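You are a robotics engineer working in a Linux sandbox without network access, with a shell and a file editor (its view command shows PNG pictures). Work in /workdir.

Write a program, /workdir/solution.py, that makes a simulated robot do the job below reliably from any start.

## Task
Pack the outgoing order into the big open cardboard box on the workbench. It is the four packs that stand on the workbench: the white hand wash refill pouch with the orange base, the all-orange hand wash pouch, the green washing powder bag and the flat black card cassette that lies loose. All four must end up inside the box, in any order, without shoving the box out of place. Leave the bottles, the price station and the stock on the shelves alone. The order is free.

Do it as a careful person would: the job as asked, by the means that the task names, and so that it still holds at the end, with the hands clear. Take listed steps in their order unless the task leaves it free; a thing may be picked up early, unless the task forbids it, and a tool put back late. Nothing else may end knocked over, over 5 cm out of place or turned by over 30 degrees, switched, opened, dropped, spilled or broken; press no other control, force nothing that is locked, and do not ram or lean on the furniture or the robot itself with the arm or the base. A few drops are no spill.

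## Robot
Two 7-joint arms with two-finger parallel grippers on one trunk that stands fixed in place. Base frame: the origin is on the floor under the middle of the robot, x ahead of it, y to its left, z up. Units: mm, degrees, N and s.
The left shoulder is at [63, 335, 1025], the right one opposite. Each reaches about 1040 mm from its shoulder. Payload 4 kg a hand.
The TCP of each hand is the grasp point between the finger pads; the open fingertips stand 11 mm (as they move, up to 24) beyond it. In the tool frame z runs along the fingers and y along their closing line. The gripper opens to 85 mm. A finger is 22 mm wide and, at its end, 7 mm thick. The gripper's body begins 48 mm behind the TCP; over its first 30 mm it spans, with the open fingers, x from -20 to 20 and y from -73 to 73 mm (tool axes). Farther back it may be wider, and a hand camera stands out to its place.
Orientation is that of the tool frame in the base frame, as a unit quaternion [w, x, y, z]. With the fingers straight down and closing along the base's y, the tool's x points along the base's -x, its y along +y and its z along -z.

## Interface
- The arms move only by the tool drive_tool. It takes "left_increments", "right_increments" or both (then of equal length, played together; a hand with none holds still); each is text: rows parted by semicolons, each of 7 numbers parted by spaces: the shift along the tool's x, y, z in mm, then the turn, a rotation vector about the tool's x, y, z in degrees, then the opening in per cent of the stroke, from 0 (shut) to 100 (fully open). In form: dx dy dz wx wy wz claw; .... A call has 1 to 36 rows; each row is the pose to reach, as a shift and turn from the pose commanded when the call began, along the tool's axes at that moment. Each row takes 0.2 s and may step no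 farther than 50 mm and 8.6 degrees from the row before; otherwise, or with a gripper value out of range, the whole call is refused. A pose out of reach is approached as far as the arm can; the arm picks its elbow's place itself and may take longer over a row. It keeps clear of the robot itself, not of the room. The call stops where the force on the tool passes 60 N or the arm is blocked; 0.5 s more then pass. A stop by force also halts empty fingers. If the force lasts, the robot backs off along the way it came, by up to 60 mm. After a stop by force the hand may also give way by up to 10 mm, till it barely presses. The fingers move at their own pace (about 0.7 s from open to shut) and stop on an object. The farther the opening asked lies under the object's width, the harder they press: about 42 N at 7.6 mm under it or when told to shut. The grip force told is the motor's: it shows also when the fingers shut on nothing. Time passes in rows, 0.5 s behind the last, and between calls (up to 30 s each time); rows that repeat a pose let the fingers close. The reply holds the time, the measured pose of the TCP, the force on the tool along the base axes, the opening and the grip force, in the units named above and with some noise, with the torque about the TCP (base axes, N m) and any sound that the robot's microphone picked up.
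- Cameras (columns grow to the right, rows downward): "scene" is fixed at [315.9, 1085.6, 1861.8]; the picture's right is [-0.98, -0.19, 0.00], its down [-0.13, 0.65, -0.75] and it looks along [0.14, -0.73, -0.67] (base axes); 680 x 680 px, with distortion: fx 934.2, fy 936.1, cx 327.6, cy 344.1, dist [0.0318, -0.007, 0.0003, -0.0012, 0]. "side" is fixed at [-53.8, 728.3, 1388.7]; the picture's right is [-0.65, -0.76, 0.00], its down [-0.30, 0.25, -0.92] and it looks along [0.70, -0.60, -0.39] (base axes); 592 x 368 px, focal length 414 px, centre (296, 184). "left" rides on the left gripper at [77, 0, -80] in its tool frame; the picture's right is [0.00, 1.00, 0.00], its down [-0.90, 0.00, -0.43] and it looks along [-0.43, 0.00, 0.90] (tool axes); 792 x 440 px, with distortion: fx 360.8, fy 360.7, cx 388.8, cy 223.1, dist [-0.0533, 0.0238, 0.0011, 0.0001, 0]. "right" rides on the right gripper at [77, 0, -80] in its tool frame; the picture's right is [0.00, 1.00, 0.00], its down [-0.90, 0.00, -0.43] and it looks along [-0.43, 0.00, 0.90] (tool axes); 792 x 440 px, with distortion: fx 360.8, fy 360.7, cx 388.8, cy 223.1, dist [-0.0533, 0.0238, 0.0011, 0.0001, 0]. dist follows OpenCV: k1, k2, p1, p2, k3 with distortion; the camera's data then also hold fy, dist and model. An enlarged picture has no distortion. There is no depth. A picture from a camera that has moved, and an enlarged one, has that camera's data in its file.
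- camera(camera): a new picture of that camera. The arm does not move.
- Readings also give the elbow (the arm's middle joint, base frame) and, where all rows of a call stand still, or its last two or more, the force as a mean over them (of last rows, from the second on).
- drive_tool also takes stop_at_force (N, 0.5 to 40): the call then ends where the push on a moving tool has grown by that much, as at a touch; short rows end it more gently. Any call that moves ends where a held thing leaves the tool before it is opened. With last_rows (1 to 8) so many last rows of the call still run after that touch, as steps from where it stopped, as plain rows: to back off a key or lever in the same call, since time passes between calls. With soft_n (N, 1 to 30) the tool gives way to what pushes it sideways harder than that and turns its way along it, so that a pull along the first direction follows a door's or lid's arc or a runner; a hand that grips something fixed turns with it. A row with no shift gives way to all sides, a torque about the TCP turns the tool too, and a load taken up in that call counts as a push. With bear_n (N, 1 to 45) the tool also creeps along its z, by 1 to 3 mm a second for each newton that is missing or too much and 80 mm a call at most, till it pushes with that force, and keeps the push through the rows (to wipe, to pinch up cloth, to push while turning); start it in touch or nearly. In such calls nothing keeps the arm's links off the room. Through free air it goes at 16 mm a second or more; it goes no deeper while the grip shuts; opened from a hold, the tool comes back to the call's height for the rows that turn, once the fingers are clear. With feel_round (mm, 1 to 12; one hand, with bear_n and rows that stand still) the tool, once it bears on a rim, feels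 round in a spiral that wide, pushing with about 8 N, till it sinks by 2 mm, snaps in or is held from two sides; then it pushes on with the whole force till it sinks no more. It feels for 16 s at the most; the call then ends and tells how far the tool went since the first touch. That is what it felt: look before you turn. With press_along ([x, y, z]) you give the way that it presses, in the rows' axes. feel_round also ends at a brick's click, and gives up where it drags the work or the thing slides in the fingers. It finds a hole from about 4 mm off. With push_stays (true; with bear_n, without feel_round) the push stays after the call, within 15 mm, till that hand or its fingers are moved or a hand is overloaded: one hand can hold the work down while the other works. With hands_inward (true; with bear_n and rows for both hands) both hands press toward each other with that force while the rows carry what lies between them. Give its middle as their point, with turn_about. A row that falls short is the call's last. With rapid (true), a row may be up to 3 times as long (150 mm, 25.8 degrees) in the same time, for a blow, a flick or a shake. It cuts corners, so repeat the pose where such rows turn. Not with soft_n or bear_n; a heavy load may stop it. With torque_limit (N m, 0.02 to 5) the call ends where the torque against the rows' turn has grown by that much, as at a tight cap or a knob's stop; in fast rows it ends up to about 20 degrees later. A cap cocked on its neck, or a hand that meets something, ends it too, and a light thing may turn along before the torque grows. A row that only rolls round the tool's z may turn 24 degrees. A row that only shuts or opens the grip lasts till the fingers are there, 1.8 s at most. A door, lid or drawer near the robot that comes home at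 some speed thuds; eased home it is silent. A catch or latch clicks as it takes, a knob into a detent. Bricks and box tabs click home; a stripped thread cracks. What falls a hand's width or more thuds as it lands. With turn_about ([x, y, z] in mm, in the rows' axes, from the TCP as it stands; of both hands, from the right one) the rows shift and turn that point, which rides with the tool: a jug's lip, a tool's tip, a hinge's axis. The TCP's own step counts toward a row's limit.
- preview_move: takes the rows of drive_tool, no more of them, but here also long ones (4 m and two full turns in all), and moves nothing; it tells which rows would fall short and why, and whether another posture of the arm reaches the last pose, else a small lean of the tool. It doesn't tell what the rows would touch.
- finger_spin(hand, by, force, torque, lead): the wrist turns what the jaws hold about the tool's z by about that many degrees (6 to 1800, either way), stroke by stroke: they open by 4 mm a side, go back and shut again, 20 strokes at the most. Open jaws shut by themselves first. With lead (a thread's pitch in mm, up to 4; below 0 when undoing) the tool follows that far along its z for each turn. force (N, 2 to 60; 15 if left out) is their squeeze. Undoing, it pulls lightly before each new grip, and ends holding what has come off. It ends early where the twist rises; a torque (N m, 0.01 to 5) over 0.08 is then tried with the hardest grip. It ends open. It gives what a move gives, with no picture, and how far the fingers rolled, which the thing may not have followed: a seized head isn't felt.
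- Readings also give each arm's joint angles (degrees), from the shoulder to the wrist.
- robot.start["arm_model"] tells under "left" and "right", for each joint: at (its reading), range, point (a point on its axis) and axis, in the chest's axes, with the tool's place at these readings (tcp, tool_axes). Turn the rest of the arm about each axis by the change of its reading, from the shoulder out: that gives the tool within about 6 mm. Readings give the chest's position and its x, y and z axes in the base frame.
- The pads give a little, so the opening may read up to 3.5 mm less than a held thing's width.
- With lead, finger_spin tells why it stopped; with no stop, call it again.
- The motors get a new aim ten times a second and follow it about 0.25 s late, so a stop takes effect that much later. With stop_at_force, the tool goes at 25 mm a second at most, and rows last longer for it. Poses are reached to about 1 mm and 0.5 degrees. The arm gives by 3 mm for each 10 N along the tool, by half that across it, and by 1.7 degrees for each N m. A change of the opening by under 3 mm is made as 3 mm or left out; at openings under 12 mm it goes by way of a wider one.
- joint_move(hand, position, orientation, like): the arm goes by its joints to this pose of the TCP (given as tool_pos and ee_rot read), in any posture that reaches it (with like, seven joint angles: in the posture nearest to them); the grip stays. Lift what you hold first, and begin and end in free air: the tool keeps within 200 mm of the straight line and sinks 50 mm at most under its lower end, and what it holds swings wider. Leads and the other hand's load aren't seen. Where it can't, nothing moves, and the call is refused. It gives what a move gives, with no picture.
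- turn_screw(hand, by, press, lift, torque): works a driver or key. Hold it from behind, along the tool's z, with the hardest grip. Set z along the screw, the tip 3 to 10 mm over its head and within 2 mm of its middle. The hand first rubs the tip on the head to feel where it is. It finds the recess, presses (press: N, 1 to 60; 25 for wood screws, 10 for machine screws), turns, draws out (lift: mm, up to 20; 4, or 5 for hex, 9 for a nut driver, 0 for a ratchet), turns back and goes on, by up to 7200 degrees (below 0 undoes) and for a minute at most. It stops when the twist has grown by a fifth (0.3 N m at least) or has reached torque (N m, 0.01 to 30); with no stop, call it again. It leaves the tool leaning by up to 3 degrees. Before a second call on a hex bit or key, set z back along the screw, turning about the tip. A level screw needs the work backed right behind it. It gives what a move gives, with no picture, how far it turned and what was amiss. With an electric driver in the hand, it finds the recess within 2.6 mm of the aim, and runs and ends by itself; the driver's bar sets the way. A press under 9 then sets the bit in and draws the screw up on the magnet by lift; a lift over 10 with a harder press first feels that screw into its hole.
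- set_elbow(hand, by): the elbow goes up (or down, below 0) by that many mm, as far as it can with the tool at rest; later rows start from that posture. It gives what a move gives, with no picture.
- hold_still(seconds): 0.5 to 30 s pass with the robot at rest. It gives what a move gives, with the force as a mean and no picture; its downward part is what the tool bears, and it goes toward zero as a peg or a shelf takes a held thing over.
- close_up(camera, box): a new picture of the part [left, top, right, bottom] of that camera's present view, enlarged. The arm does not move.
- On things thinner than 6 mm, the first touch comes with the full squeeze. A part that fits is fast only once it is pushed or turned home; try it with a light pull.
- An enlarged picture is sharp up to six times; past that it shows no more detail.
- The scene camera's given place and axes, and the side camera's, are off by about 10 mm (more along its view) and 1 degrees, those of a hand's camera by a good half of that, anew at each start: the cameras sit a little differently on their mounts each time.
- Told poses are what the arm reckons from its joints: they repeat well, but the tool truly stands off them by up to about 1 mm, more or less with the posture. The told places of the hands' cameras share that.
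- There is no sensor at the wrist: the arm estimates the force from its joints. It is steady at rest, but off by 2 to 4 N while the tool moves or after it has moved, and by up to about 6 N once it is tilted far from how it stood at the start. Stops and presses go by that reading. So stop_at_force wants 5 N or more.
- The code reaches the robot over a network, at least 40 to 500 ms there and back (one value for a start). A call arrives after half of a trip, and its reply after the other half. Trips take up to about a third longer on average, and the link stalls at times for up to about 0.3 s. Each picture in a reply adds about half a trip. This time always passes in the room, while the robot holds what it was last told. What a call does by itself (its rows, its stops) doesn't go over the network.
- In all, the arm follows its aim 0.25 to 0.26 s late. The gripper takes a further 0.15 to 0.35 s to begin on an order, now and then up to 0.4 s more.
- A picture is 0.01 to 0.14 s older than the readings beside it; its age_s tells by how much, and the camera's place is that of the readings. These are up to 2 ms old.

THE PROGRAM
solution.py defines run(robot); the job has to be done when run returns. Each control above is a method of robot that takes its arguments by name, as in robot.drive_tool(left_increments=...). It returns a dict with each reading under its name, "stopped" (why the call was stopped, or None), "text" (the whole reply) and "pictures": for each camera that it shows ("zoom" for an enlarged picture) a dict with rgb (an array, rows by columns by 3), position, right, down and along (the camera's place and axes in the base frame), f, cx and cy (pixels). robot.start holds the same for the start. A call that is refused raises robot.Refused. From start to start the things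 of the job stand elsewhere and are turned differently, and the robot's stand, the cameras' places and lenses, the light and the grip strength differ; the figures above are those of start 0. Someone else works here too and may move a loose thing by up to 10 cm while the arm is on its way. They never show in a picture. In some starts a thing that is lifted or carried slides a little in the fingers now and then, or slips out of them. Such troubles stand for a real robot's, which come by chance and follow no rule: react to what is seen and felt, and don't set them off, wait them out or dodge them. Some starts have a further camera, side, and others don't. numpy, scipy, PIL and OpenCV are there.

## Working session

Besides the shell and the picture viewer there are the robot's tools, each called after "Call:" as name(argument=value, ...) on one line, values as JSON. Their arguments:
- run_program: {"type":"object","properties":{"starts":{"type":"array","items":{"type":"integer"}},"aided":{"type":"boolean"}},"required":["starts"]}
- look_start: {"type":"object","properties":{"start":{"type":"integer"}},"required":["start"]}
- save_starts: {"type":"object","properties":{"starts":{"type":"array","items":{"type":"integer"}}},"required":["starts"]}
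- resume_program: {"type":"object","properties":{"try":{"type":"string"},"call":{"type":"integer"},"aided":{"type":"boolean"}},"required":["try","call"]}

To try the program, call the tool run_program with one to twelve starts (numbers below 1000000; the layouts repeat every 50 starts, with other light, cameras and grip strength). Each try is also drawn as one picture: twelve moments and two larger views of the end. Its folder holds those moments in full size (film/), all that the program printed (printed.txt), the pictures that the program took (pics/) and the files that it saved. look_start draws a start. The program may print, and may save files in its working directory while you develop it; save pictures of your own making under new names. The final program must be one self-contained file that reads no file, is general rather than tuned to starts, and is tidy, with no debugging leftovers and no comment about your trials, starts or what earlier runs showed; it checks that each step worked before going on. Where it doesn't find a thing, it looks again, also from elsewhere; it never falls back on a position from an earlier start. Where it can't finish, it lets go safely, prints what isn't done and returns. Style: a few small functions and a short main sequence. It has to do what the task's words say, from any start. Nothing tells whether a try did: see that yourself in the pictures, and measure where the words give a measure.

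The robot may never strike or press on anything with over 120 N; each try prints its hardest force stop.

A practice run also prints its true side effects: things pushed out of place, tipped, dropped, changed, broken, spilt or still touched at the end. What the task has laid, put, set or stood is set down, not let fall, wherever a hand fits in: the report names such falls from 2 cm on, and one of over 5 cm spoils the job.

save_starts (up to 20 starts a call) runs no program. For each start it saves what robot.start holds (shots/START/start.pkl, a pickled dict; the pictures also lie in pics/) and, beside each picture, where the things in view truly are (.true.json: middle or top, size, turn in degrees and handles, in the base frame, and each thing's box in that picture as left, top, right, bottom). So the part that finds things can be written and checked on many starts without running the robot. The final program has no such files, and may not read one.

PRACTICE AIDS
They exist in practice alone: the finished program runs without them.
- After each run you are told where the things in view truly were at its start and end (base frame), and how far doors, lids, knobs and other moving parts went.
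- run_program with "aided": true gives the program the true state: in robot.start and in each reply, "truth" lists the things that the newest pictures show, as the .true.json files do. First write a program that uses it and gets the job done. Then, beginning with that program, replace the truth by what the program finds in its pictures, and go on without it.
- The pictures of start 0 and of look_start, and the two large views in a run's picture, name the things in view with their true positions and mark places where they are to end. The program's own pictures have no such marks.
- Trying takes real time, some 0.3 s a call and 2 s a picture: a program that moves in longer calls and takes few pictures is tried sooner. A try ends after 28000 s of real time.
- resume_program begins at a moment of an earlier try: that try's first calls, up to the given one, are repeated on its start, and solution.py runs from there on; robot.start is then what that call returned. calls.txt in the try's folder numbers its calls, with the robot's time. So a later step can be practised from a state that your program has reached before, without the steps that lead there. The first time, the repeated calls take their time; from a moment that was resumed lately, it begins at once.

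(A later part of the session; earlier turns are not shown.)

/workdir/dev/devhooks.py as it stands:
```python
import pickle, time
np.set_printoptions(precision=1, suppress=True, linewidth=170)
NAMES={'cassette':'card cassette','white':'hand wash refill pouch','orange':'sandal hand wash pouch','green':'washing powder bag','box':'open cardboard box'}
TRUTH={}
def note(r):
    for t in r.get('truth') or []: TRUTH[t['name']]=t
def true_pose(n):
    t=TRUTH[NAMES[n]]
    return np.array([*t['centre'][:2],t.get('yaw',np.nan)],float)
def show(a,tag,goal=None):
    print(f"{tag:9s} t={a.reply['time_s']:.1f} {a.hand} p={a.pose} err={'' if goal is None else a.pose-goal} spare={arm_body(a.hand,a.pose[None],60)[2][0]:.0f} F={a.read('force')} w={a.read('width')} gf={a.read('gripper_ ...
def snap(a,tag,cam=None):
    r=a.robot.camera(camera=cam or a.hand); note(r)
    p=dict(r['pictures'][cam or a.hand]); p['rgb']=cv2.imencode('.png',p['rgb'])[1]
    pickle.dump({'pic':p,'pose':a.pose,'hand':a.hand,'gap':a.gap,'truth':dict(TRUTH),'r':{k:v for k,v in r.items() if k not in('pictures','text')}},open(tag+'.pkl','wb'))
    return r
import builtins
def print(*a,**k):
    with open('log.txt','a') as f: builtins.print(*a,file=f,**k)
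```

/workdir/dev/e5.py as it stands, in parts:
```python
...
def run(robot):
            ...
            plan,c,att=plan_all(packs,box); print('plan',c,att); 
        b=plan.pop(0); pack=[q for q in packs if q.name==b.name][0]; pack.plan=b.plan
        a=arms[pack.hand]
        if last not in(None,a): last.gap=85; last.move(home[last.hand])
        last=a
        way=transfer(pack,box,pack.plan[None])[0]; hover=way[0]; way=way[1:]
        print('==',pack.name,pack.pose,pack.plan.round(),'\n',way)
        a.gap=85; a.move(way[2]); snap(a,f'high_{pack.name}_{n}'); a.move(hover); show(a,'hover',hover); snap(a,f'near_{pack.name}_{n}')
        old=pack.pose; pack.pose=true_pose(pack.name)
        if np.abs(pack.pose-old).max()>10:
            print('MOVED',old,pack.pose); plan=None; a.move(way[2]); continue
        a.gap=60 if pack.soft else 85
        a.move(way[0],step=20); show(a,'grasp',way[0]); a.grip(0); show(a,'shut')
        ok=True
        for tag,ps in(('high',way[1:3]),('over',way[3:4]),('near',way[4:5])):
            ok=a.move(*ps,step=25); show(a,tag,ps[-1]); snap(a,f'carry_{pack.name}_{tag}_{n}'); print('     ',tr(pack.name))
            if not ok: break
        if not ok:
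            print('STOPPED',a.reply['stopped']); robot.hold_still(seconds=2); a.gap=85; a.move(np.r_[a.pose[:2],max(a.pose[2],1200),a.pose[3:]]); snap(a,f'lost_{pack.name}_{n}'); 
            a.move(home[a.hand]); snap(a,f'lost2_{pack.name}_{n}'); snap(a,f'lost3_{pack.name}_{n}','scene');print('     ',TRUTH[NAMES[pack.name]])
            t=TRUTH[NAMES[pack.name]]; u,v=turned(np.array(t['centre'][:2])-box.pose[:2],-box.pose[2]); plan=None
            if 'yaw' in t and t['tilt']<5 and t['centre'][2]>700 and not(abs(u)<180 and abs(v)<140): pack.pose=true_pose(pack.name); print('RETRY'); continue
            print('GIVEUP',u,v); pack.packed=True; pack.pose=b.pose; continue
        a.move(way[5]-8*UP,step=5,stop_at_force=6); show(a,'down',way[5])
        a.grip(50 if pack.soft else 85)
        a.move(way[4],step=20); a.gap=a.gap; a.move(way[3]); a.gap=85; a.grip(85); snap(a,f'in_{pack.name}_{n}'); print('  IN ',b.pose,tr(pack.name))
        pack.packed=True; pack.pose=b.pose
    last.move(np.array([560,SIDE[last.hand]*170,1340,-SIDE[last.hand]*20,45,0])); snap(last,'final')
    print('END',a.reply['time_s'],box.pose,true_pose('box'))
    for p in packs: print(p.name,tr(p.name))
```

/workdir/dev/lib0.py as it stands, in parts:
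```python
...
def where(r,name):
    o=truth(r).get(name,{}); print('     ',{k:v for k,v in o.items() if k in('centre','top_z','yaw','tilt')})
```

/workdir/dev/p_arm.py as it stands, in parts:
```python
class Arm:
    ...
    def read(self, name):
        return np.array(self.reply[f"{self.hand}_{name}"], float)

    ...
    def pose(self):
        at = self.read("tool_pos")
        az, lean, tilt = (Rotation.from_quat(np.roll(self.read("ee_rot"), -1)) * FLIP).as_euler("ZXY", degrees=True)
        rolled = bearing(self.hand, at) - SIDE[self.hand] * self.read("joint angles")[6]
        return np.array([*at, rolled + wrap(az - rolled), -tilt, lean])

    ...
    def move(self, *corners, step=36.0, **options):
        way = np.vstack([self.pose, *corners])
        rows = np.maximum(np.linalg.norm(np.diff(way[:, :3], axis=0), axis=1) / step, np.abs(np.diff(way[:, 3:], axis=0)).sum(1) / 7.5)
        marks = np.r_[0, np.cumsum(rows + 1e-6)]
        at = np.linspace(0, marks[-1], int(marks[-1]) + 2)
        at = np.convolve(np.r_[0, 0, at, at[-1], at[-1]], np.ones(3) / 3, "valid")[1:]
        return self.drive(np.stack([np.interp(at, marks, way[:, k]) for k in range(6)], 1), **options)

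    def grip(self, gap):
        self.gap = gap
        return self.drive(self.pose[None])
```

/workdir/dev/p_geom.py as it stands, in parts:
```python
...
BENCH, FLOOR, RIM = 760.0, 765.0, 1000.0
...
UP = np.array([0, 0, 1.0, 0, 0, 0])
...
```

Call:
resume_program(try="011_start12", call=35)

```text
start 12: the program ran to its end; ended at 172 s after 46 calls; force stops 0; side effects: powder is still touched; picture: runs/019_start12/film.png
truly, at the start (base frame, mm): card cassette middle [518.0, 485.0, 775.0], turned -58.0 degrees; open cardboard box middle [616.0, 9.0, 880.0], turned -90.0 degrees; sandal hand wash pouch middle [539.0, -466.0, 872.0], turned 65.0 degrees; washing powder bag middle [672.0, 420.0, 870.0], turned -93.0 degrees; hand wash refill pouch middle [762.0, -338.0, 872.0], turned -85.0 degrees
truly, at the end (base frame, mm): card cassette middle [660.0, 100.0, 781.0], turned 38.0 degrees; open cardboard box middle [616.0, 9.0, 880.0], turned -90.0 degrees; sandal hand wash pouch middle [539.0, -466.0, 872.0], turned 65.0 degrees; washing powder bag middle [672.0, 420.0, 869.0]; hand wash refill pouch middle [762.0, -338.0, 872.0], turned -85.0 degrees; bottle cap middle [970.0, 420.0, 942.0], turned -110.0 degrees; bottle cap middle [959.0, 536.0, 970.0], turned -80.0 degrees; disinfectant bottle middle [970.0, 420.0, 853.0], turned -110.0 degrees; left workbench drawer middle [632.0, 325.0, 638.0], slid to 0.0 (shut 0.0, open 475.0); toilet cleaner bottle middle [960.0, 530.0, 861.0], turned -80.0 degrees
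truly, parts that move: left workbench drawer slides from 0 (shut) to 475 (open) mm: 0 at the start, 0 to 0 on the way, 0 at the end; middle workbench drawer slides from 0 (shut) to 475 (open) mm: 0 at the start, 0 to 0 on the way, 0 at the end
```

```bash
cd /workdir; paste runs/017_start6/log.txt runs/018_start6/log.txt runs/019_start12/log.txt | column -t -s$'\t'
```

```text
bash: column: command not found
```

```bash
cd /workdir; paste runs/017_start6/log.txt runs/018_start6/log.txt runs/019_start12/log.txt
```

```text
left gap 5 7.6 13.7 7.1 14.1	right gap 5 1.5 35.5 1.3 35.4	left gap 5 8.4 12.8 8.1 11.8
left gap 4 6.4 14.3 6.0 12.6	right gap 4 3.6 5.6 3.6 5.6	left gap 4 7.6 13.2 7.3 12.6
left gap 3.5 2.8 25.8 2.0 25.5	right gap 3.5 1.5 37.2 1.5 38.4	left gap 3.5 7.6 13.2 7.6 12.7
left gap 3 4.8 15.7 5.2 16.0	right gap 3 2.4 12.3 2.4 12.8	left gap 3 5.9 16.2 5.9 14.9
left gap 3 4.8 15.4 3.6 13.9	right gap 3 2.4 12.6 2.4 12.5	left gap 3 6.7 12.6 6.4 11.1
left gap 2.7 1.5 36.7 1.5 37.6	right gap 2.7 1.5 37.6 1.5 37.3	left gap 2.7 4.8 17.4 4.8 16.6
left gap 2.5 2.8 38.4 2.8 39.1	right gap 2.5 1.5 37.8 1.5 37.4	left gap 2.5 6.4 14.2 5.9 13.0
left gap 2.5 2.4 38.4 2.0 37.5	right gap 2.5 1.5 37.3 1.5 37.8	left gap 2.5 4.5 18.2 4.5 18.7
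left gap 2.2 1.5 37.5 1.5 36.9	right gap 2.2 2.0 38.0 1.5 37.0	left gap 2.2 5.6 13.3 5.6 13.5
left gap 2 1.5 37.2 1.5 38.0	right gap 2 1.5 37.6 1.5 38.4	left gap 2 4.8 17.8 4.8 17.2
left gap 1.5 2.0 37.4 2.8 38.7	right gap 1.5 1.5 37.4 1.5 37.4	left gap 1.5 3.6 23.2 3.1 22.3
left gap 1 2.0 38.0 1.5 37.6	right gap 1 1.5 37.4 1.5 36.6	left gap 1 3.1 22.4 2.5 21.1
left gap 0 2.0 37.9 1.5 37.3	right gap 0 1.5 37.0 1.5 37.2	left gap 0 4.5 23.4 4.5 24.2
left from shut 2 2.0 20.7	right from shut 2 2.0 20.5	left from shut 2 5.9 13.4
left from shut 3 3.2 13.8	right from shut 3 2.0 12.4	left from shut 3 6.4 11.3
left from shut 3.5 3.2 13.2	right from shut 3.5 2.0 12.6	left from shut 3.5 6.4 11.6
left from shut 4 4.1 10.5	right from shut 4 2.4 8.3	left from shut 4 7.3 9.1
left from shut 3 2.8 12.8	right from shut 3 1.5 11.6	left from shut 3 6.4 10.8
left from shut 2 2.0 20.8	right from shut 2 1.5 20.0	left from shut 2 5.3 14.1
```

```bash
cd /workdir/dev; python - <<'EOF'
s=open('e5.py').read()
s=s.replace("a.grip(0); show(a,'shut')","""a.grip(0); show(a,'shut')
        if pack.soft and a.read('gripper_force')>28: a.grip(1.6); show(a,'eased')""")
s=s.replace("""        a.move(way[5]-8*UP,step=5,stop_at_force=6); show(a,'down',way[5])
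        a.grip(50 if pack.soft else 85)
        a.move(way[4],step=20); a.gap=a.gap;""","""        f0=a.read('force')[2]
        for k in range(3):
            free=a.move(way[5]-8*UP,step=5,stop_at_force=6); show(a,'down',way[5])
            if free or a.read('force')[2]-f0>3.5 or a.pose[2]<way[5,2]+5: break
        dn=a.pose
        for k in range(4):
            if pack.soft: a.grip(12)
            a.grip(50 if pack.soft else 85)
            a.move(dn+35*UP,step=15); show(a,'let go')
            if not pack.soft or a.read('force')[2]-f0>4: break
            print('SNAG'); a.move(dn-10*UP,step=15)
        a.gap=a.gap;""")
s=s.replace("""if 'yaw' in t and t['tilt']<5 and t['centre'][2]>700 and not(abs(u)<180 and abs(v)<140): pack.pose=true_pose(pack.name); print('RETRY'); continue""","""if abs(t['centre'][2]-BENCH-pack.size[2]/2)<8 and not(abs(u)<180 and abs(v)<140): pack.pose=np.r_[t['centre'][:2],t.get('yaw',pack.pose[2])]; print('RETRY'); continue""")
s=s.replace("old=pack.pose; pack.pose=true_pose(pack.name)","old=pack.pose; pack.pose=true_pose(pack.name); pack.pose=np.where(np.isnan(pack.pose),old,pack.pose)")
open('e5.py','w').write(s)
EOF
cat p_geom.py p_plan.py p_arm.py devhooks.py e5.py > ../solution.py
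cat > summ.sh <<'EOF'
for d in $(ls -d /workdir/runs/$1_start* | sort -V); do l=$d/log.txt; echo -n "${d##*/}: gf "; grep -E '^(shut|eased)' $l | sed 's/.* w=\([0-9.]*\) gf=\([0-9]*\).*/\2/' | tr '\n' ' '; echo -n '| z '; grep -E '^  IN' $l | sed "s/.*'centre': \[[^,]*, [^,]*, \([0-9]*\).*/\1/" | tr '\n' ' '; echo -n '| dn '; grep -E '^down' $l | sed "s/.*err=\[ *[^ ]* *[^ ]* *\([^ ]*\) .*/\1/" | tr '\n' ' '; grep -oE '^(SNAG|MOVED|RETRY|GIVEUP|STOPPED.{30})' $l | tr '\n' ' '; echo; done
EOF
```

```text
(no output)
```

Call:
run_program(starts=[6,10,11,13,14,16,17,18,19,21,22,23], aided=true)

```text
start 6: the program ran to its end; ended at 184 s after 94 calls; force stops 0; side effects: none; picture: runs/020_start6/film.png
truly, at the start (base frame, mm): card cassette middle [456.0, 290.0, 775.0], turned -36.0 degrees; open cardboard box middle [785.0, 60.0, 880.0], turned -114.0 degrees; sandal hand wash pouch middle [427.0, -189.0, 872.0], turned 136.0 degrees; washing powder bag middle [669.0, 506.0, 870.0], turned 159.0 degrees; hand wash refill pouch middle [731.0, -352.0, 872.0], turned 57.0 degrees
truly, at the end (base frame, mm): card cassette middle [849.0, 122.0, 781.0], turned -8.0 degrees; open cardboard box middle [785.0, 60.0, 880.0], turned -114.0 degrees; sandal hand wash pouch middle [802.0, -68.0, 877.0]; washing powder bag middle [765.0, 37.0, 875.0]; hand wash refill pouch middle [692.0, -27.0, 877.0]
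truly, parts that move: price station power key slides from 0 (shut) to 2 (open) mm: -0 at the start, -0 to -0 on the way, -0 at the end; price station lid turns from 0 (shut) to 92 (open) degrees: -0 at the start, -0 to -0 on the way, -0 at the end; price station print key slides from 0 (shut) to 2 (open) mm: -0 at the start, -0 to -0 on the way, -0 at the end

start 10: the program ran to its end; ended at 195 s after 107 calls; force stops 0; side effects: none; picture: runs/020_start10/film.png
truly, at the start (base frame, mm): card cassette middle [548.0, 404.0, 775.0], turned 56.0 degrees; open cardboard box middle [637.0, -49.0, 880.0], turned 47.0 degrees; sandal hand wash pouch middle [519.0, -548.0, 872.0], turned 54.0 degrees; washing powder bag middle [849.0, 420.0, 870.0], turned -89.0 degrees; hand wash refill pouch middle [820.0, -414.0, 872.0], turned 104.0 degrees
truly, at the end (base frame, mm): card cassette middle [735.0, -12.0, 781.0], turned -7.0 degrees; open cardboard box middle [637.0, -49.0, 880.0], turned 47.0 degrees; sandal hand wash pouch middle [624.0, -167.0, 877.0]; washing powder bag middle [626.0, 51.0, 875.0]; hand wash refill pouch middle [543.0, -82.0, 877.0]
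truly, parts that move: left workbench drawer slides from 0 (shut) to 475 (open) mm: 0 at the start, 0 to 0 on the way, 0 at the end; middle workbench drawer slides from 0 (shut) to 475 (open) mm: 0 at the start, 0 to 0 on the way, 0 at the end; price station power key slides from 0 (shut) to 2 (open) mm: -0 at the start, -0 to -0 on the way, -0 at the end; price station print key slides from 0 (shut) to 2 (open) mm: -0 at the start, -0 to -0 on the way, -0 at the end; price station lid turns from 0 (shut) to 92 (open) degrees: -0 at the start, -0 to -0 on the way, -0 at the end; right workbench drawer slides from 0 (shut) to 475 (open) mm: 0 at the start, 0 to 0 on the way, 0 at the end

start 11: the program ran to its end; ended at 168 s after 94 calls; force stops 0; side effects: none; picture: runs/020_start11/film.png
truly, at the start (base frame, mm): card cassette middle [495.0, 254.0, 775.0], turned -106.0 degrees; open cardboard box middle [790.0, -15.0, 880.0], turned -11.0 degrees; sandal hand wash pouch middle [563.0, -397.0, 872.0], turned 158.0 degrees; washing powder bag middle [712.0, 386.0, 870.0], turned 76.0 degrees; hand wash refill pouch middle [782.0, -390.0, 872.0], turned -116.0 degrees
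truly, at the end (base frame, mm): card cassette middle [868.0, 0.0, 781.0], turned 160.0 degrees; open cardboard box middle [790.0, -15.0, 880.0], turned -11.0 degrees; sandal hand wash pouch middle [754.0, -52.0, 877.0]; washing powder bag middle [743.0, 47.0, 875.0]; hand wash refill pouch middle [646.0, -57.0, 877.0]
truly, parts that move: price station power key slides from 0 (shut) to 2 (open) mm: -0 at the start, -0 to -0 on the way, -0 at the end; price station lid turns from 0 (shut) to 92 (open) degrees: -0 at the start, -0 to -0 on the way, -0 at the end; price station print key slides from 0 (shut) to 2 (open) mm: -0 at the start, -0 to -0 on the way, -0 at the end

start 13: the program ran to its end; ended at 200 s after 119 calls; force stops 0; side effects: none; picture: runs/020_start13/film.png
truly, at the start (base frame, mm): card cassette middle [485.0, 456.0, 775.0], turned 177.0 degrees; open cardboard box middle [587.0, 94.0, 880.0], turned 22.0 degrees; sandal hand wash pouch middle [629.0, -208.0, 872.0], turned -173.0 degrees; washing powder bag middle [668.0, 438.0, 870.0], turned -124.0 degrees; hand wash refill pouch middle [509.0, -402.0, 872.0], turned 119.0 degrees
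truly, at the end (base frame, mm): card cassette middle [642.0, 162.0, 781.0], turned 157.0 degrees; open cardboard box middle [576.0, 97.0, 880.0], turned 19.0 degrees; sandal hand wash pouch middle [605.0, 37.0, 877.0]; washing powder bag middle [443.0, 53.0, 873.0]; hand wash refill pouch middle [542.0, -11.0, 875.0]
truly, parts that move: left workbench drawer slides from 0 (shut) to 475 (open) mm: 0 at the start, 0 to 0 on the way, 0 at the end; middle workbench drawer slides from 0 (shut) to 475 (open) mm: 0 at the start, 0 to 0 on the way, 0 at the end; price station power key slides from 0 (shut) to 2 (open) mm: -0 at the start, -0 to -0 on the way, -0 at the end; price station print key slides from 0 (shut) to 2 (open) mm: -0 at the start, -0 to -0 on the way, -0 at the end; price station lid turns from 0 (shut) to 92 (open) degrees: -0 at the start, -0 to -0 on the way, -0 at the end; right workbench drawer slides from 0 (shut) to 475 (open) mm: 0 at the start, 0 to 0 on the way, 0 at the end

start 14: the program ran to its end; ended at 239 s after 113 calls; force stops 0; side effects: none; picture: runs/020_start14/film.png
truly, at the start (base frame, mm): card cassette middle [412.0, 218.0, 775.0], turned 90.0 degrees; open cardboard box middle [724.0, 135.0, 880.0], turned -85.0 degrees; sandal hand wash pouch middle [445.0, -346.0, 872.0], turned 44.0 degrees; washing powder bag middle [818.0, 470.0, 870.0], turned -93.0 degrees; hand wash refill pouch middle [619.0, -245.0, 872.0], turned 24.0 degrees
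truly, at the end (base frame, mm): card cassette middle [760.0, 226.0, 781.0], turned -137.0 degrees; open cardboard box middle [725.0, 128.0, 880.0], turned -85.0 degrees; sandal hand wash pouch middle [715.0, -4.0, 860.0]; washing powder bag middle [664.0, 155.0, 875.0]; hand wash refill pouch middle [642.0, 51.0, 887.0]
truly, parts that move: left workbench drawer slides from 0 (shut) to 475 (open) mm: 0 at the start, 0 to 0 on the way, 0 at the end; middle workbench drawer slides from 0 (shut) to 475 (open) mm: 0 at the start, 0 to 0 on the way, 0 at the end; price station power key slides from 0 (shut) to 2 (open) mm: -0 at the start, -0 to -0 on the way, -0 at the end; price station print key slides from 0 (shut) to 2 (open) mm: -0 at the start, -0 to -0 on the way, -0 at the end; price station lid turns from 0 (shut) to 92 (open) degrees: -0 at the start, -0 to -0 on the way, -0 at the end; right workbench drawer slides from 0 (shut) to 475 (open) mm: 0 at the start, 0 to 0 on the way, 0 at the end

start 16: the program ran to its end; ended at 175 s after 91 calls; force stops 0; side effects: none; picture: runs/020_start16/film.png
truly, at the start (base frame, mm): card cassette middle [456.0, 467.0, 775.0], turned 102.0 degrees; open cardboard box middle [702.0, 57.0, 880.0], turned 40.0 degrees; sandal hand wash pouch middle [544.0, -368.0, 872.0], turned -108.0 degrees; washing powder bag middle [671.0, 458.0, 870.0], turned 61.0 degrees; hand wash refill pouch middle [721.0, -342.0, 872.0], turned 160.0 degrees
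truly, at the end (base frame, mm): card cassette middle [802.0, 84.0, 781.0], turned -14.0 degrees; open cardboard box middle [702.0, 57.0, 880.0], turned 40.0 degrees; sandal hand wash pouch middle [661.0, -42.0, 877.0]; washing powder bag middle [696.0, 129.0, 875.0]; hand wash refill pouch middle [574.0, 52.0, 877.0]
truly, parts that move: left workbench drawer slides from 0 (shut) to 475 (open) mm: 0 at the start, 0 to 0 on the way, 0 at the end; middle workbench drawer slides from 0 (shut) to 475 (open) mm: 0 at the start, 0 to 0 on the way, 0 at the end; price station power key slides from 0 (shut) to 2 (open) mm: -0 at the start, -0 to -0 on the way, -0 at the end; price station lid turns from 0 (shut) to 92 (open) degrees: -0 at the start, -0 to -0 on the way, -0 at the end; price station print key slides from 0 (shut) to 2 (open) mm: -0 at the start, -0 to -0 on the way, -0 at the end; right workbench drawer slides from 0 (shut) to 475 (open) mm: 0 at the start, 0 to 0 on the way, 0 at the end

start 17: the program ran to its end; ended at 250 s after 120 calls; force stops 0; side effects: powder is still touched; picture: runs/020_start17/film.png
truly, at the start (base frame, mm): card cassette middle [528.0, 446.0, 775.0], turned -17.0 degrees; open cardboard box middle [630.0, 43.0, 880.0], turned 164.0 degrees; sandal hand wash pouch middle [546.0, -514.0, 872.0], turned -175.0 degrees; washing powder bag middle [872.0, 393.0, 870.0], turned 124.0 degrees; hand wash refill pouch middle [771.0, -278.0, 872.0], turned 142.0 degrees
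truly, at the end (base frame, mm): card cassette middle [724.0, 67.0, 781.0], turned 15.0 degrees; open cardboard box middle [630.0, 43.0, 880.0], turned 164.0 degrees; sandal hand wash pouch middle [646.0, -22.0, 877.0]; washing powder bag middle [517.0, 416.0, 1217.0]; hand wash refill pouch middle [522.0, 15.0, 877.0]
truly, parts that move: left workbench drawer slides from 0 (shut) to 475 (open) mm: 0 at the start, 0 to 0 on the way, 0 at the end; middle workbench drawer slides from 0 (shut) to 475 (open) mm: 0 at the start, 0 to 0 on the way, 0 at the end; price station power key slides from 0 (shut) to 2 (open) mm: -0 at the start, -0 to -0 on the way, -0 at the end; price station print key slides from 0 (shut) to 2 (open) mm: -0 at the start, -0 to -0 on the way, -0 at the end; price station lid turns from 0 (shut) to 92 (open) degrees: -0 at the start, -0 to -0 on the way, -0 at the end; right workbench drawer slides from 0 (shut) to 475 (open) mm: 0 at the start, 0 to 0 on the way, 0 at the end

start 18: the program ran to its end; ended at 212 s after 95 calls; force stops 0; side effects: none; picture: runs/020_start18/film.png
truly, at the start (base frame, mm): card cassette middle [586.0, 405.0, 775.0], turned 87.0 degrees; open cardboard box middle [852.0, 48.0, 880.0], turned 145.0 degrees; sandal hand wash pouch middle [488.0, -154.0, 872.0], turned -94.0 degrees; washing powder bag middle [804.0, 363.0, 870.0], turned -5.0 degrees; hand wash refill pouch middle [672.0, -381.0, 872.0], turned -10.0 degrees
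truly, at the end (base frame, mm): card cassette middle [903.0, 81.0, 781.0], turned -11.0 degrees; open cardboard box middle [852.0, 48.0, 880.0], turned 145.0 degrees; sandal hand wash pouch middle [821.0, -4.0, 877.0]; washing powder bag middle [732.0, 103.0, 877.0]; hand wash refill pouch middle [758.0, 38.0, 877.0]
truly, parts that move: price station power key slides from 0 (shut) to 2 (open) mm: -0 at the start, -0 to -0 on the way, -0 at the end; price station lid turns from 0 (shut) to 92 (open) degrees: -0 at the start, -0 to -0 on the way, -0 at the end; price station print key slides from 0 (shut) to 2 (open) mm: -0 at the start, -0 to -0 on the way, -0 at the end

start 19: the program ran to its end; ended at 176 s after 97 calls; force stops 0; side effects: none; picture: runs/020_start19/film.png
truly, at the start (base frame, mm): card cassette middle [474.0, 541.0, 775.0], turned -29.0 degrees; open cardboard box middle [600.0, 23.0, 880.0], turned -117.0 degrees; sandal hand wash pouch middle [483.0, -433.0, 872.0], turned 97.0 degrees; washing powder bag middle [809.0, 429.0, 870.0], turned 171.0 degrees; hand wash refill pouch middle [676.0, -381.0, 872.0], turned 128.0 degrees
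truly, at the end (base frame, mm): card cassette middle [682.0, 87.0, 781.0], turned 10.0 degrees; open cardboard box middle [600.0, 23.0, 880.0], turned -117.0 degrees; sandal hand wash pouch middle [623.0, -97.0, 878.0]; washing powder bag middle [557.0, 53.0, 875.0]; hand wash refill pouch middle [484.0, -18.0, 877.0]
truly, parts that move: left workbench drawer slides from 0 (shut) to 475 (open) mm: 0 at the start, 0 to 0 on the way, 0 at the end; middle workbench drawer slides from 0 (shut) to 475 (open) mm: 0 at the start, 0 to 0 on the way, 0 at the end; price station power key slides from 0 (shut) to 2 (open) mm: -0 at the start, -0 to -0 on the way, -0 at the end; price station print key slides from 0 (shut) to 2 (open) mm: -0 at the start, -0 to -0 on the way, -0 at the end; price station lid turns from 0 (shut) to 92 (open) degrees: -0 at the start, -0 to -0 on the way, -0 at the end; right workbench drawer slides from 0 (shut) to 475 (open) mm: 0 at the start, 0 to 0 on the way, 0 at the end

start 21: the program ran to its end; ended at 174 s after 93 calls; force stops 0; side effects: none; picture: runs/020_start21/film.png
truly, at the start (base frame, mm): card cassette middle [611.0, 439.0, 775.0], turned -172.0 degrees; open cardboard box middle [588.0, -89.0, 880.0], turned -69.0 degrees; sandal hand wash pouch middle [563.0, -567.0, 872.0], turned -26.0 degrees; washing powder bag middle [759.0, 318.0, 870.0], turned -161.0 degrees; hand wash refill pouch middle [751.0, -479.0, 872.0], turned -89.0 degrees
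truly, at the end (base frame, mm): card cassette middle [593.0, 12.0, 781.0], turned -130.0 degrees; open cardboard box middle [588.0, -89.0, 880.0], turned -69.0 degrees; sandal hand wash pouch middle [676.0, -142.0, 877.0]; washing powder bag middle [560.0, -112.0, 875.0]; hand wash refill pouch middle [576.0, -241.0, 877.0]
truly, parts that move: price station power key slides from 0 (shut) to 2 (open) mm: -0 at the start, -0 to -0 on the way, -0 at the end; price station print key slides from 0 (shut) to 2 (open) mm: -0 at the start, -0 to -0 on the way, -0 at the end; price station lid turns from 0 (shut) to 92 (open) degrees: -0 at the start, -0 to -0 on the way, -0 at the end

start 22: the program ran to its end; ended at 207 s after 104 calls; force stops 0; side effects: none; picture: runs/020_start22/film.png
truly, at the start (base frame, mm): card cassette middle [556.0, 370.0, 775.0], turned 96.0 degrees; open cardboard box middle [863.0, 28.0, 880.0], turned 29.0 degrees; sandal hand wash pouch middle [561.0, -553.0, 872.0], turned 69.0 degrees; washing powder bag middle [698.0, 508.0, 870.0], turned -37.0 degrees; hand wash refill pouch middle [707.0, -329.0, 872.0], turned 124.0 degrees
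truly, at the end (base frame, mm): card cassette middle [875.0, 65.0, 781.0], turned -170.0 degrees; open cardboard box middle [863.0, 28.0, 880.0], turned 29.0 degrees; sandal hand wash pouch middle [863.0, -33.0, 877.0]; washing powder bag middle [723.0, 19.0, 875.0]; hand wash refill pouch middle [796.0, -101.0, 876.0]
truly, parts that move: price station power key slides from 0 (shut) to 2 (open) mm: -0 at the start, -0 to -0 on the way, -0 at the end; price station print key slides from 0 (shut) to 2 (open) mm: -0 at the start, -0 to -0 on the way, -0 at the end; price station lid turns from 0 (shut) to 92 (open) degrees: -0 at the start, -0 to -0 on the way, -0 at the end

start 23: the program ran to its end; ended at 197 s after 91 calls; force stops 0; side effects: none; picture: runs/020_start23/film.png
truly, at the start (base frame, mm): card cassette middle [553.0, 405.0, 775.0], turned 54.0 degrees; open cardboard box middle [582.0, 11.0, 880.0], turned -102.0 degrees; sandal hand wash pouch middle [498.0, -567.0, 872.0], turned -122.0 degrees; washing powder bag middle [823.0, 412.0, 870.0], turned -85.0 degrees; hand wash refill pouch middle [693.0, -346.0, 872.0], turned -167.0 degrees
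truly, at the end (base frame, mm): card cassette middle [643.0, 91.0, 781.0], turned 28.0 degrees; open cardboard box middle [582.0, 11.0, 880.0], turned -102.0 degrees; sandal hand wash pouch middle [612.0, -89.0, 878.0]; washing powder bag middle [543.0, 30.0, 875.0]; hand wash refill pouch middle [496.0, -64.0, 877.0]
truly, parts that move: left workbench drawer slides from 0 (shut) to 475 (open) mm: 0 at the start, 0 to 0 on the way, 0 at the end; middle workbench drawer slides from 0 (shut) to 475 (open) mm: 0 at the start, 0 to 0 on the way, 0 at the end; price station power key slides from 0 (shut) to 2 (open) mm: -0 at the start, -0 to -0 on the way, -0 at the end; price station print key slides from 0 (shut) to 2 (open) mm: -0 at the start, -0 to -0 on the way, -0 at the end; price station lid turns from 0 (shut) to 92 (open) degrees: -0 at the start, -0 to -0 on the way, -0 at the end; right workbench drawer slides from 0 (shut) to 475 (open) mm: 0 at the start, 0 to 0 on the way, 0 at the end
```

```bash
cd /workdir/dev; bash summ.sh 020
```

```text
020_start6: gf 42 37 37 37 37 37 37 | z 781 875 877 877 | dn 3. 10.1 -1. 11. 9.4 
020_start10: gf 39 39 36 37 34 33 14 | z 781 875 877 877 | dn 1.5 23.2 4.2 14.8 13.1 STOPPED stopped in row 13 (left hand) RETRY 
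020_start11: gf 42 38 37 37 36 37 37 | z 781 875 877 877 | dn 1.1 18.2 16.6 12.7 -1.2 
020_start13: gf 20 17 16 16 | z 781 875 877 875 | dn 1.9 21.6 19.2 10.7 9.4 35.3 30.7 27.6 SNAG SNAG SNAG SNAG SNAG SNAG SNAG 
020_start14: gf 37 33 33 32 32 31 32 | z 781 875 877 887 | dn 8.3 7.7 6.5 29.5 8.1 25.5 2.9 SNAG SNAG SNAG SNAG SNAG 
020_start16: gf 22 18 18 18 | z 781 875 877 877 | dn 1.4 17.2 14.7 10. 6.1 
020_start17: gf 13 31 27 26 26 | z 781 1120 877 877 | dn 5.6 5.2 5. 19.5 12.3 11. 14.1 STOPPED stopped in row 3 (left hand): RETRY SNAG SNAG SNAG SNAG 
020_start18: gf 31 25 25 26 | z 781 875 877 877 | dn 3. 14.6 10.3 0.6 -3. SNAG 
020_start19: gf 31 28 26 28 28 26 | z 781 875 878 877 | dn 1.5 14.9 3.9 7.1 MOVED 
020_start21: gf 22 20 17 19 | z 781 875 877 877 | dn 5.1 5.2 5.2 10. 23.3 20.7 11.6 
020_start22: gf 6 24 19 19 20 | z 781 875 877 876 | dn 1.5 13.4 8.3 -8.3 STOPPED stopped in row 4 (left hand): RETRY 
020_start23: gf 29 18 24 24 | z 781 875 878 877 | dn 2. 19.7 18.4 9.2 5.5 
```

```bash
cd /workdir; f(){ sed 's/ q=\[[^]]*\]//; s/ spare=[0-9-]*//; s/the force on the.*//' $1 | grep -v '^ \[' | cut -c1-190; }; for s in 17 22 10; do echo "#### $s"; f runs/020_start$s/log.txt | grep -B6 -A2 STOPPED ; done; echo; f runs/020_start17/log.txt | sed -n '/== green/,/IN/p';  f runs/020_start13/log.txt | sed -n '/== green/,$p' | grep -vE 'hover|grasp|high'
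```

```text
#### 17
== cassette [528. 446. -17.] [ -2.  18.   2.   0.   0.   2. -89. -50.  35.   0.   7.  -1.   5.   1.] 
hover     t=37.2 left p=[528.5 446.6 858.9 -16.9  18.6   0.3] err=[ 0.3  0.7 -0.1  0.1  0.2  0.3] F=[ 1.6 -1.3  2.9] w=85.2 gf=0.0 stop=None
grasp     t=40.0 left p=[529.7 440.9 799.6 -17.4  18.9  -2.3] err=[ 1.5 -5.  15.6 -0.4  0.4 -2.3] F=[-3.5 -6.3 30.9] w=86.8 gf=2.6 stop=None
shut      t=46.0 left p=[529.5 446.  788.8 -17.1  18.7  -0.2] err= F=[ 1.3 -1.6 10.5] w=33.5 gf=13.9 stop=None
high      t=47.5 left p=[527.3 444.8 827.8 -17.2  18.3  -0.2] err=[  -0.7   -1.1 -227.8   -0.2   -1.7   -1.1] F=[ 1.  -0.5  1.2] w=33.5 gf=13.1 stop=stopped in row 3 (left hand): the held th
      {'centre': [541.0, 411.0, 775.0], 'yaw': -10.0, 'tilt': 0, 'foot_top_z': [760.0, 790.0]}
STOPPED stopped in row 3 (left hand): the held thing left the tool; the commanded pose is now the measured one
      {'name': 'card cassette', 'centre': [541.0, 411.0, 775.0], 'size': [114.0, 74.0, 30.0], 'yaw': -10.0, 'tilt': 0, 'foot_top_z': [760.0, 790.0]}
RETRY
#### 22
== cassette [556. 370.  96.] [  9.  31.  -7. -29.  -9.   5.  -0. -24.   9.   1.  13.  -5.  30.   7.] 
hover     t=41.7 left p=[557.3 341.3 859.4  96.3  30.7   0.1] err=[-1.7  0.2  0.4  0.3  0.1  0.1] F=[ 0.4  0.6 -1.4] w=85.1 gf=0.2 stop=None
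grasp     t=43.7 left p=[566.  342.8 800.2  96.2  30.1  -2.8] err=[ 7.   1.7 16.2  0.2 -0.5 -2.8] F=[ 0.9  3.2 26.9] w=85.9 gf=0.0 stop=None
shut      t=49.2 left p=[560.3 340.8 788.5  96.2  30.2  -0.3] err= F=[-1.9 -0.9  7.4] w=44.8 gf=6.2 stop=None
high      t=50.4 left p=[567.3 340.2 833.5  95.6  30.6   0.2] err=[  -0.3   -1.  -223.4   -0.4    0.4    5.5] F=[-0.9 -0.6 -1. ] w=12.9 gf=15.6 stop=stopped in row 4 (left hand): the held th
      {'centre': [590.0, 348.0, 775.0], 'yaw': 104.0, 'tilt': 0, 'foot_top_z': [760.0, 790.0]}
STOPPED stopped in row 4 (left hand): the held thing left the tool; the commanded pose is now the measured one
      {'name': 'card cassette', 'centre': [590.0, 348.0, 775.0], 'size': [114.0, 74.0, 30.0], 'yaw': 104.0, 'tilt': 0, 'foot_top_z': [760.0, 790.0]}
RETRY
#### 10
== cassette [548. 404.  56.] [  8.  21.  -3.   5.  -0.  -1.  98. -47.  15.  -0.   1.  -4.  11.   1.] 
hover     t=32.8 left p=[550.3 408.2 859.4  55.8  20.4   0.2] err=[-0.5  0.1  0.4 -0.2 -0.2  0.2] F=[0.9 1.6 0.5] w=85.1 gf=0.0 stop=None
grasp     t=34.8 left p=[551.1 408.6 783.8  55.8  20.8   0.2] err=[ 0.3  0.5 -0.2 -0.2  0.2  0.2] F=[0.5 0.3 0.7] w=85.1 gf=0.0 stop=None
shut      t=36.5 left p=[551.5 408.6 784.4  56.2  20.8   0.1] err= F=[1.  0.9 2.2] w=73.9 gf=39.7 stop=None
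high      t=39.9 left p=[ 550.6  408.  1055.3   55.9   20.     0.6] err=[-0.6 -0.2  0.4 -0.1  0.1 -0.2] F=[0.5 0.  2.3] w=35.3 gf=2.0 stop=stopped in row 13 (left hand): the held thing left 
      {'centre': [540.0, 409.0, 775.0], 'yaw': 58.0, 'tilt': 0, 'foot_top_z': [760.0, 790.0]}
STOPPED stopped in row 13 (left hand): the held thing left the tool; the commanded pose is now the measured one
      {'name': 'card cassette', 'centre': [540.0, 409.0, 775.0], 'size': [114.0, 74.0, 30.0], 'yaw': 58.0, 'tilt': 0, 'foot_top_z': [760.0, 790.0]}
RETRY

== green [872. 393. 124.] [  7.  24.  25.   2.  54.   6.  79. -59.  28.  -3.  -7.  -5.  -8.   2.] 
hover     t=106.5 left p=[ 863.9  386.8 1025.4  -56.2   23.6   22.1] err=[ 0.1 -0.6  0.4 -0.2 -0.1  0. ] F=[ 0.5 -1.1  1.4] w=85.2 gf=0.1 stop=None
grasp     t=109.2 left p=[863.8 387.5 949.7 -55.8  23.5  22.2] err=[ 0.   0.1 -0.3  0.2 -0.2  0.1] F=[ 1.5 -2.2  1.3] w=60.5 gf=0.0 stop=None
shut      t=110.8 left p=[863.3 387.4 949.4 -55.5  23.7  21.6] err= F=[ 0.4 -2.2  2.2] w=2.5 gf=27.5 stop=None
high      t=115.4 left p=[ 805.8  381.9 1220.2  -56.2   26.7   27.8] err=[-1.7 -0.6  0.2 -0.2 -0.3  0.2] F=[ 0.2 -0.9 -9.8] w=3.2 gf=28.4 stop=None
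      {'centre': [823.0, 388.0, 1138.0], 'top_z': 1250.0}
over      t=120.8 left p=[ 578.   118.1 1219.6    5.6   22.3    2.3] err=[-0.   0.4 -0.4 -0.1  0.1 -0.1] F=[ 1.7 -0.4 -8.5] w=2.0 gf=27.3 stop=None
      {'centre': [579.0, 121.0, 1125.0], 'top_z': 1237.0}
near      t=124.4 left p=[571.6 120.8 994.6   5.8  20.9   2.9] err=[ 1.   0.3 -0.4  0.1  0.3 -0.3] F=[ 1.2 -0.2 -8.3] w=2.5 gf=27.6 stop=None
      {'centre': [573.0, 125.0, 897.0], 'top_z': 1011.0}
down      t=127.5 left p=[570.9 120.5 974.5   5.8  20.7   3. ] err=[ 0.3  0.  19.5  0.1  0.1 -0.2] F=[ 1.9  0.7 -4.6] w=2.0 gf=26.5 stop=stopped in row 8 (left hand): 
let go    t=133.5 left p=[ 570.1  120.2 1008.8    5.3   20.7    3.7] err= F=[  2.2   0.1 -10.8] w=49.5 gf=0.0 stop=None
SNAG
let go    t=140.6 left p=[ 570.3  121.6 1006.8    5.5   20.8    3.1] err= F=[  2.1  -0.1 -10.6] w=49.5 gf=0.1 stop=None
SNAG
let go    t=147.7 left p=[ 571.7  121.1 1006.4    5.8   20.6    3.3] err= F=[  1.1  -0.8 -10.1] w=50.0 gf=0.0 stop=None
SNAG
let go    t=155.8 left p=[ 571.7  119.9 1005.2    5.9   20.5    3.5] err= F=[ 1.1 -0.9 -9.2] w=49.2 gf=0.1 stop=None
SNAG
  IN  [570.5 121.9   5.7] {'centre': [593.0, 80.0, 1120.0], 'top_z': 1240.0}
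== green [ 668.  438. -124.] [ -2.  17.   5.  -0.   5.   2. -83.  43.   3.  -1.  -2.  -2.  -3.   1.] 
shut      t=63.1 left p=[666.1 439.4 950.1  56.   17.5  -3.4] err= F=[0.  2.4 0.9] w=3.2 gf=17.6 stop=None
      {'centre': [663.0, 437.0, 1127.0], 'top_z': 1238.0}
over      t=72.2 left p=[ 497.   101.3 1220.8  -25.2   17.4    0. ] err=[ 0.1  0.4  0.8  0.1 -0.1 -0.1] F=[  0.3   1.3 -10.2] w=2.4 gf=16.0 stop=None
      {'centre': [497.0, 103.0, 1119.0], 'top_z': 1237.0}
near      t=75.2 left p=[493.9 102.  994.  -25.2  17.1   0.3] err=[ 0.  -0.5 -1.   0.1  0.4  0.2] F=[ 0.2  1.2 -9.7] w=4.0 gf=18.1 stop=None
      {'centre': [494.0, 102.0, 892.0], 'top_z': 1012.0}
down      t=77.4 left p=[494.1 101.8 976.6 -25.2  16.8  -0.1] err=[ 0.2 -0.7 21.6  0.1  0.1 -0.3] F=[ 0.3  0.3 -7.8] w=3.6 gf=18.1 stop=stopped in row 7 (left hand): 
down      t=78.7 left p=[493.7 103.1 974.2 -25.2  16.8  -0.1] err=[-0.2  0.6 19.2  0.1  0.1 -0.3] F=[ 0.2  0.8 -5.9] w=3.6 gf=17.9 stop=stopped in row 4 (left hand): 
let go    t=84.0 left p=[ 494.2  100.9 1007.4  -25.2   16.6    0.1] err= F=[  1.3   0.3 -11.5] w=49.2 gf=0.0 stop=None
SNAG
let go    t=89.9 left p=[ 494.3  103.  1006.1  -25.3   16.5    0.3] err= F=[  0.6   1.  -10. ] w=49.2 gf=0.0 stop=None
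SNAG
let go    t=96.8 left p=[ 494.1  101.9 1005.8  -25.3   16.4    0. ] err= F=[  0.3   0.5 -10.2] w=49.2 gf=0.0 stop=None
SNAG
let go    t=104.2 left p=[ 493.5  101.2 1008.8  -25.4   16.9    0.2] err= F=[-0.5  1.6 -0.5] w=49.6 gf=0.1 stop=None
  IN  [493.9 102.5 -25.3] {'centre': [491.0, 63.0, 875.0], 'top_z': 985.0}
== orange [ 629. -208. -173.] [  4.  29.  -4.  -2.   3.  -1.  46. -62. -32.  -2.  -7.  -2.  35.   5.] 
shut      t=120.6 right p=[ 629.8 -208.   954.9    6.9   29.2   -0.6] err= F=[-0.6 -0.7  0.8] w=2.8 gf=16.7 stop=None
      {'centre': [629.0, -211.0, 1138.0], 'top_z': 1251.0}
over      t=126.8 right p=[ 622.8   35.  1225.1    1.8   31.2   -1.1] err=[-0.3  0.8 -0.1  0.2 -0.   0. ] F=[-1.3 -1.8 -6.8] w=1.6 gf=15.7 stop=None
      {'centre': [627.0, 33.0, 1135.0], 'top_z': 1248.0}
near      t=129.9 right p=[ 653.1   54.9 1000.7    1.6   27.3   -3.3] err=[ 0.4 -0.   0.5 -0.   0.3  0.4] F=[-0.2  0.6 -5.5] w=2.0 gf=16.0 stop=None
      {'centre': [649.0, 53.0, 908.0], 'top_z': 1027.0}
down      t=132.6 right p=[652.7  55.4 970.9   1.7  27.2  -3.8] err=[ 0.   0.5 10.7  0.1  0.2 -0.1] F=[-0.3  0.  -2.3] w=2.0 gf=16.1 stop=stopped in row 10 (right hand): 
down      t=134.0 right p=[651.9  55.5 969.6   1.6  26.7  -4. ] err=[-0.8  0.6  9.4  0.  -0.3 -0.3] F=[-1.4  0.7  0.4] w=2.0 gf=15.6 stop=stopped in row 4 (right hand): 
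let go    t=138.8 right p=[ 652.5   55.6 1002.3    1.6   26.7   -4. ] err= F=[ 0.4 -0.3 -0.8] w=50.0 gf=0.1 stop=None
  IN  [652.7  53.2   1.6] {'centre': [639.0, 53.0, 877.0], 'top_z': 990.0}
== white [ 509. -402.  119.] [   8.   16.    0.    1.    2.    1. -102.  -67.  -51.   -1.   -2.   -3.   -0.    3.] 
shut      t=151.9 right p=[ 509.3 -401.5  955.2  -61.3   15.7    0.3] err= F=[0.  1.  0.3] w=2.8 gf=16.6 stop=None
      {'centre': [509.0, -407.0, 1138.0], 'top_z': 1253.0}
over      t=159.4 right p=[ 516.3   -5.3 1225.8  -14.3   16.8    1.3] err=[-1.2  0.8  0.8  0.4  0.3  0.4] F=[-0.6 -1.2 -6. ] w=2.0 gf=15.8 stop=None
      {'centre': [520.0, -8.0, 1139.0], 'top_z': 1253.0}
near      t=162.4 right p=[ 521.6   -9.9 1008.   -15.5   15.2   -1.2] err=[ 4.1 -4.6  8.  -0.7  0.7  0.2] F=[ 6.6 -4.4  9.1] w=2.4 gf=16.4 stop=None
      {'centre': [502.0, -3.0, 953.0], 'top_z': 1041.0}
down      t=164.6 right p=[527.6 -15.4 995.3 -15.6  16.3  -1.3] err=[ 10.1 -10.1  35.3  -0.9   1.7   0.1] F=[ 6.2 -4.9  6.3] w=2.0 gf=15.8 stop=stopped in row 7 (right hand): 
down      t=166.3 right p=[530.9 -17.4 990.7 -15.8  16.7  -1.4] err=[ 13.4 -12.1  30.7  -1.    2.1  -0.1] F=[ 6.4 -3.3  2.5] w=2.0 gf=16.1 stop=stopped in row 6 (right hand): 
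down      t=168.0 right p=[533.6 -18.2 987.6 -16.   17.2  -1.2] err=[ 16.1 -12.9  27.6  -1.2   2.7   0.2] F=[ 6.  -4.6  3.7] w=2.0 gf=16.0 stop=stopped in row 6 (right hand): 
let go    t=173.2 right p=[ 525.9  -16.5 1013.2  -15.6   16.2   -1. ] err= F=[ 5.4 -3.   1.7] w=50.4 gf=0.9 stop=None
SNAG
let go    t=179.4 right p=[ 533.4  -18.2 1022.8  -16.2   17.5   -1. ] err= F=[ 0.2 -0.7 -0.5] w=50.4 gf=0.1 stop=None
SNAG
let go    t=185.4 right p=[ 534.1  -17.5 1022.9  -16.1   17.1   -1.4] err= F=[-0.1  0.4  0.2] w=50.4 gf=0.0 stop=None
SNAG
let go    t=191.5 right p=[ 533.4  -17.9 1022.5  -16.1   17.4   -1.3] err= F=[-0.6 -0.7 -1. ] w=49.6 gf=0.0 stop=None
SNAG
  IN  [517.3  -5.9 -14.8] {'centre': [542.0, -11.0, 875.0], 'top_z': 986.0}
END 199.6 [587.  94.  22.] [576.  97.  19.]
cassette {'centre': [642.0, 162.0, 781.0], 'yaw': 157.0, 'tilt': 0, 'foot_top_z': [766.0, 796.0]}
green {'centre': [443.0, 53.0, 873.0], 'top_z': 971.0}
orange {'centre': [605.0, 37.0, 877.0], 'top_z': 991.0}
white {'centre': [542.0, -11.0, 875.0], 'top_z': 986.0}
```

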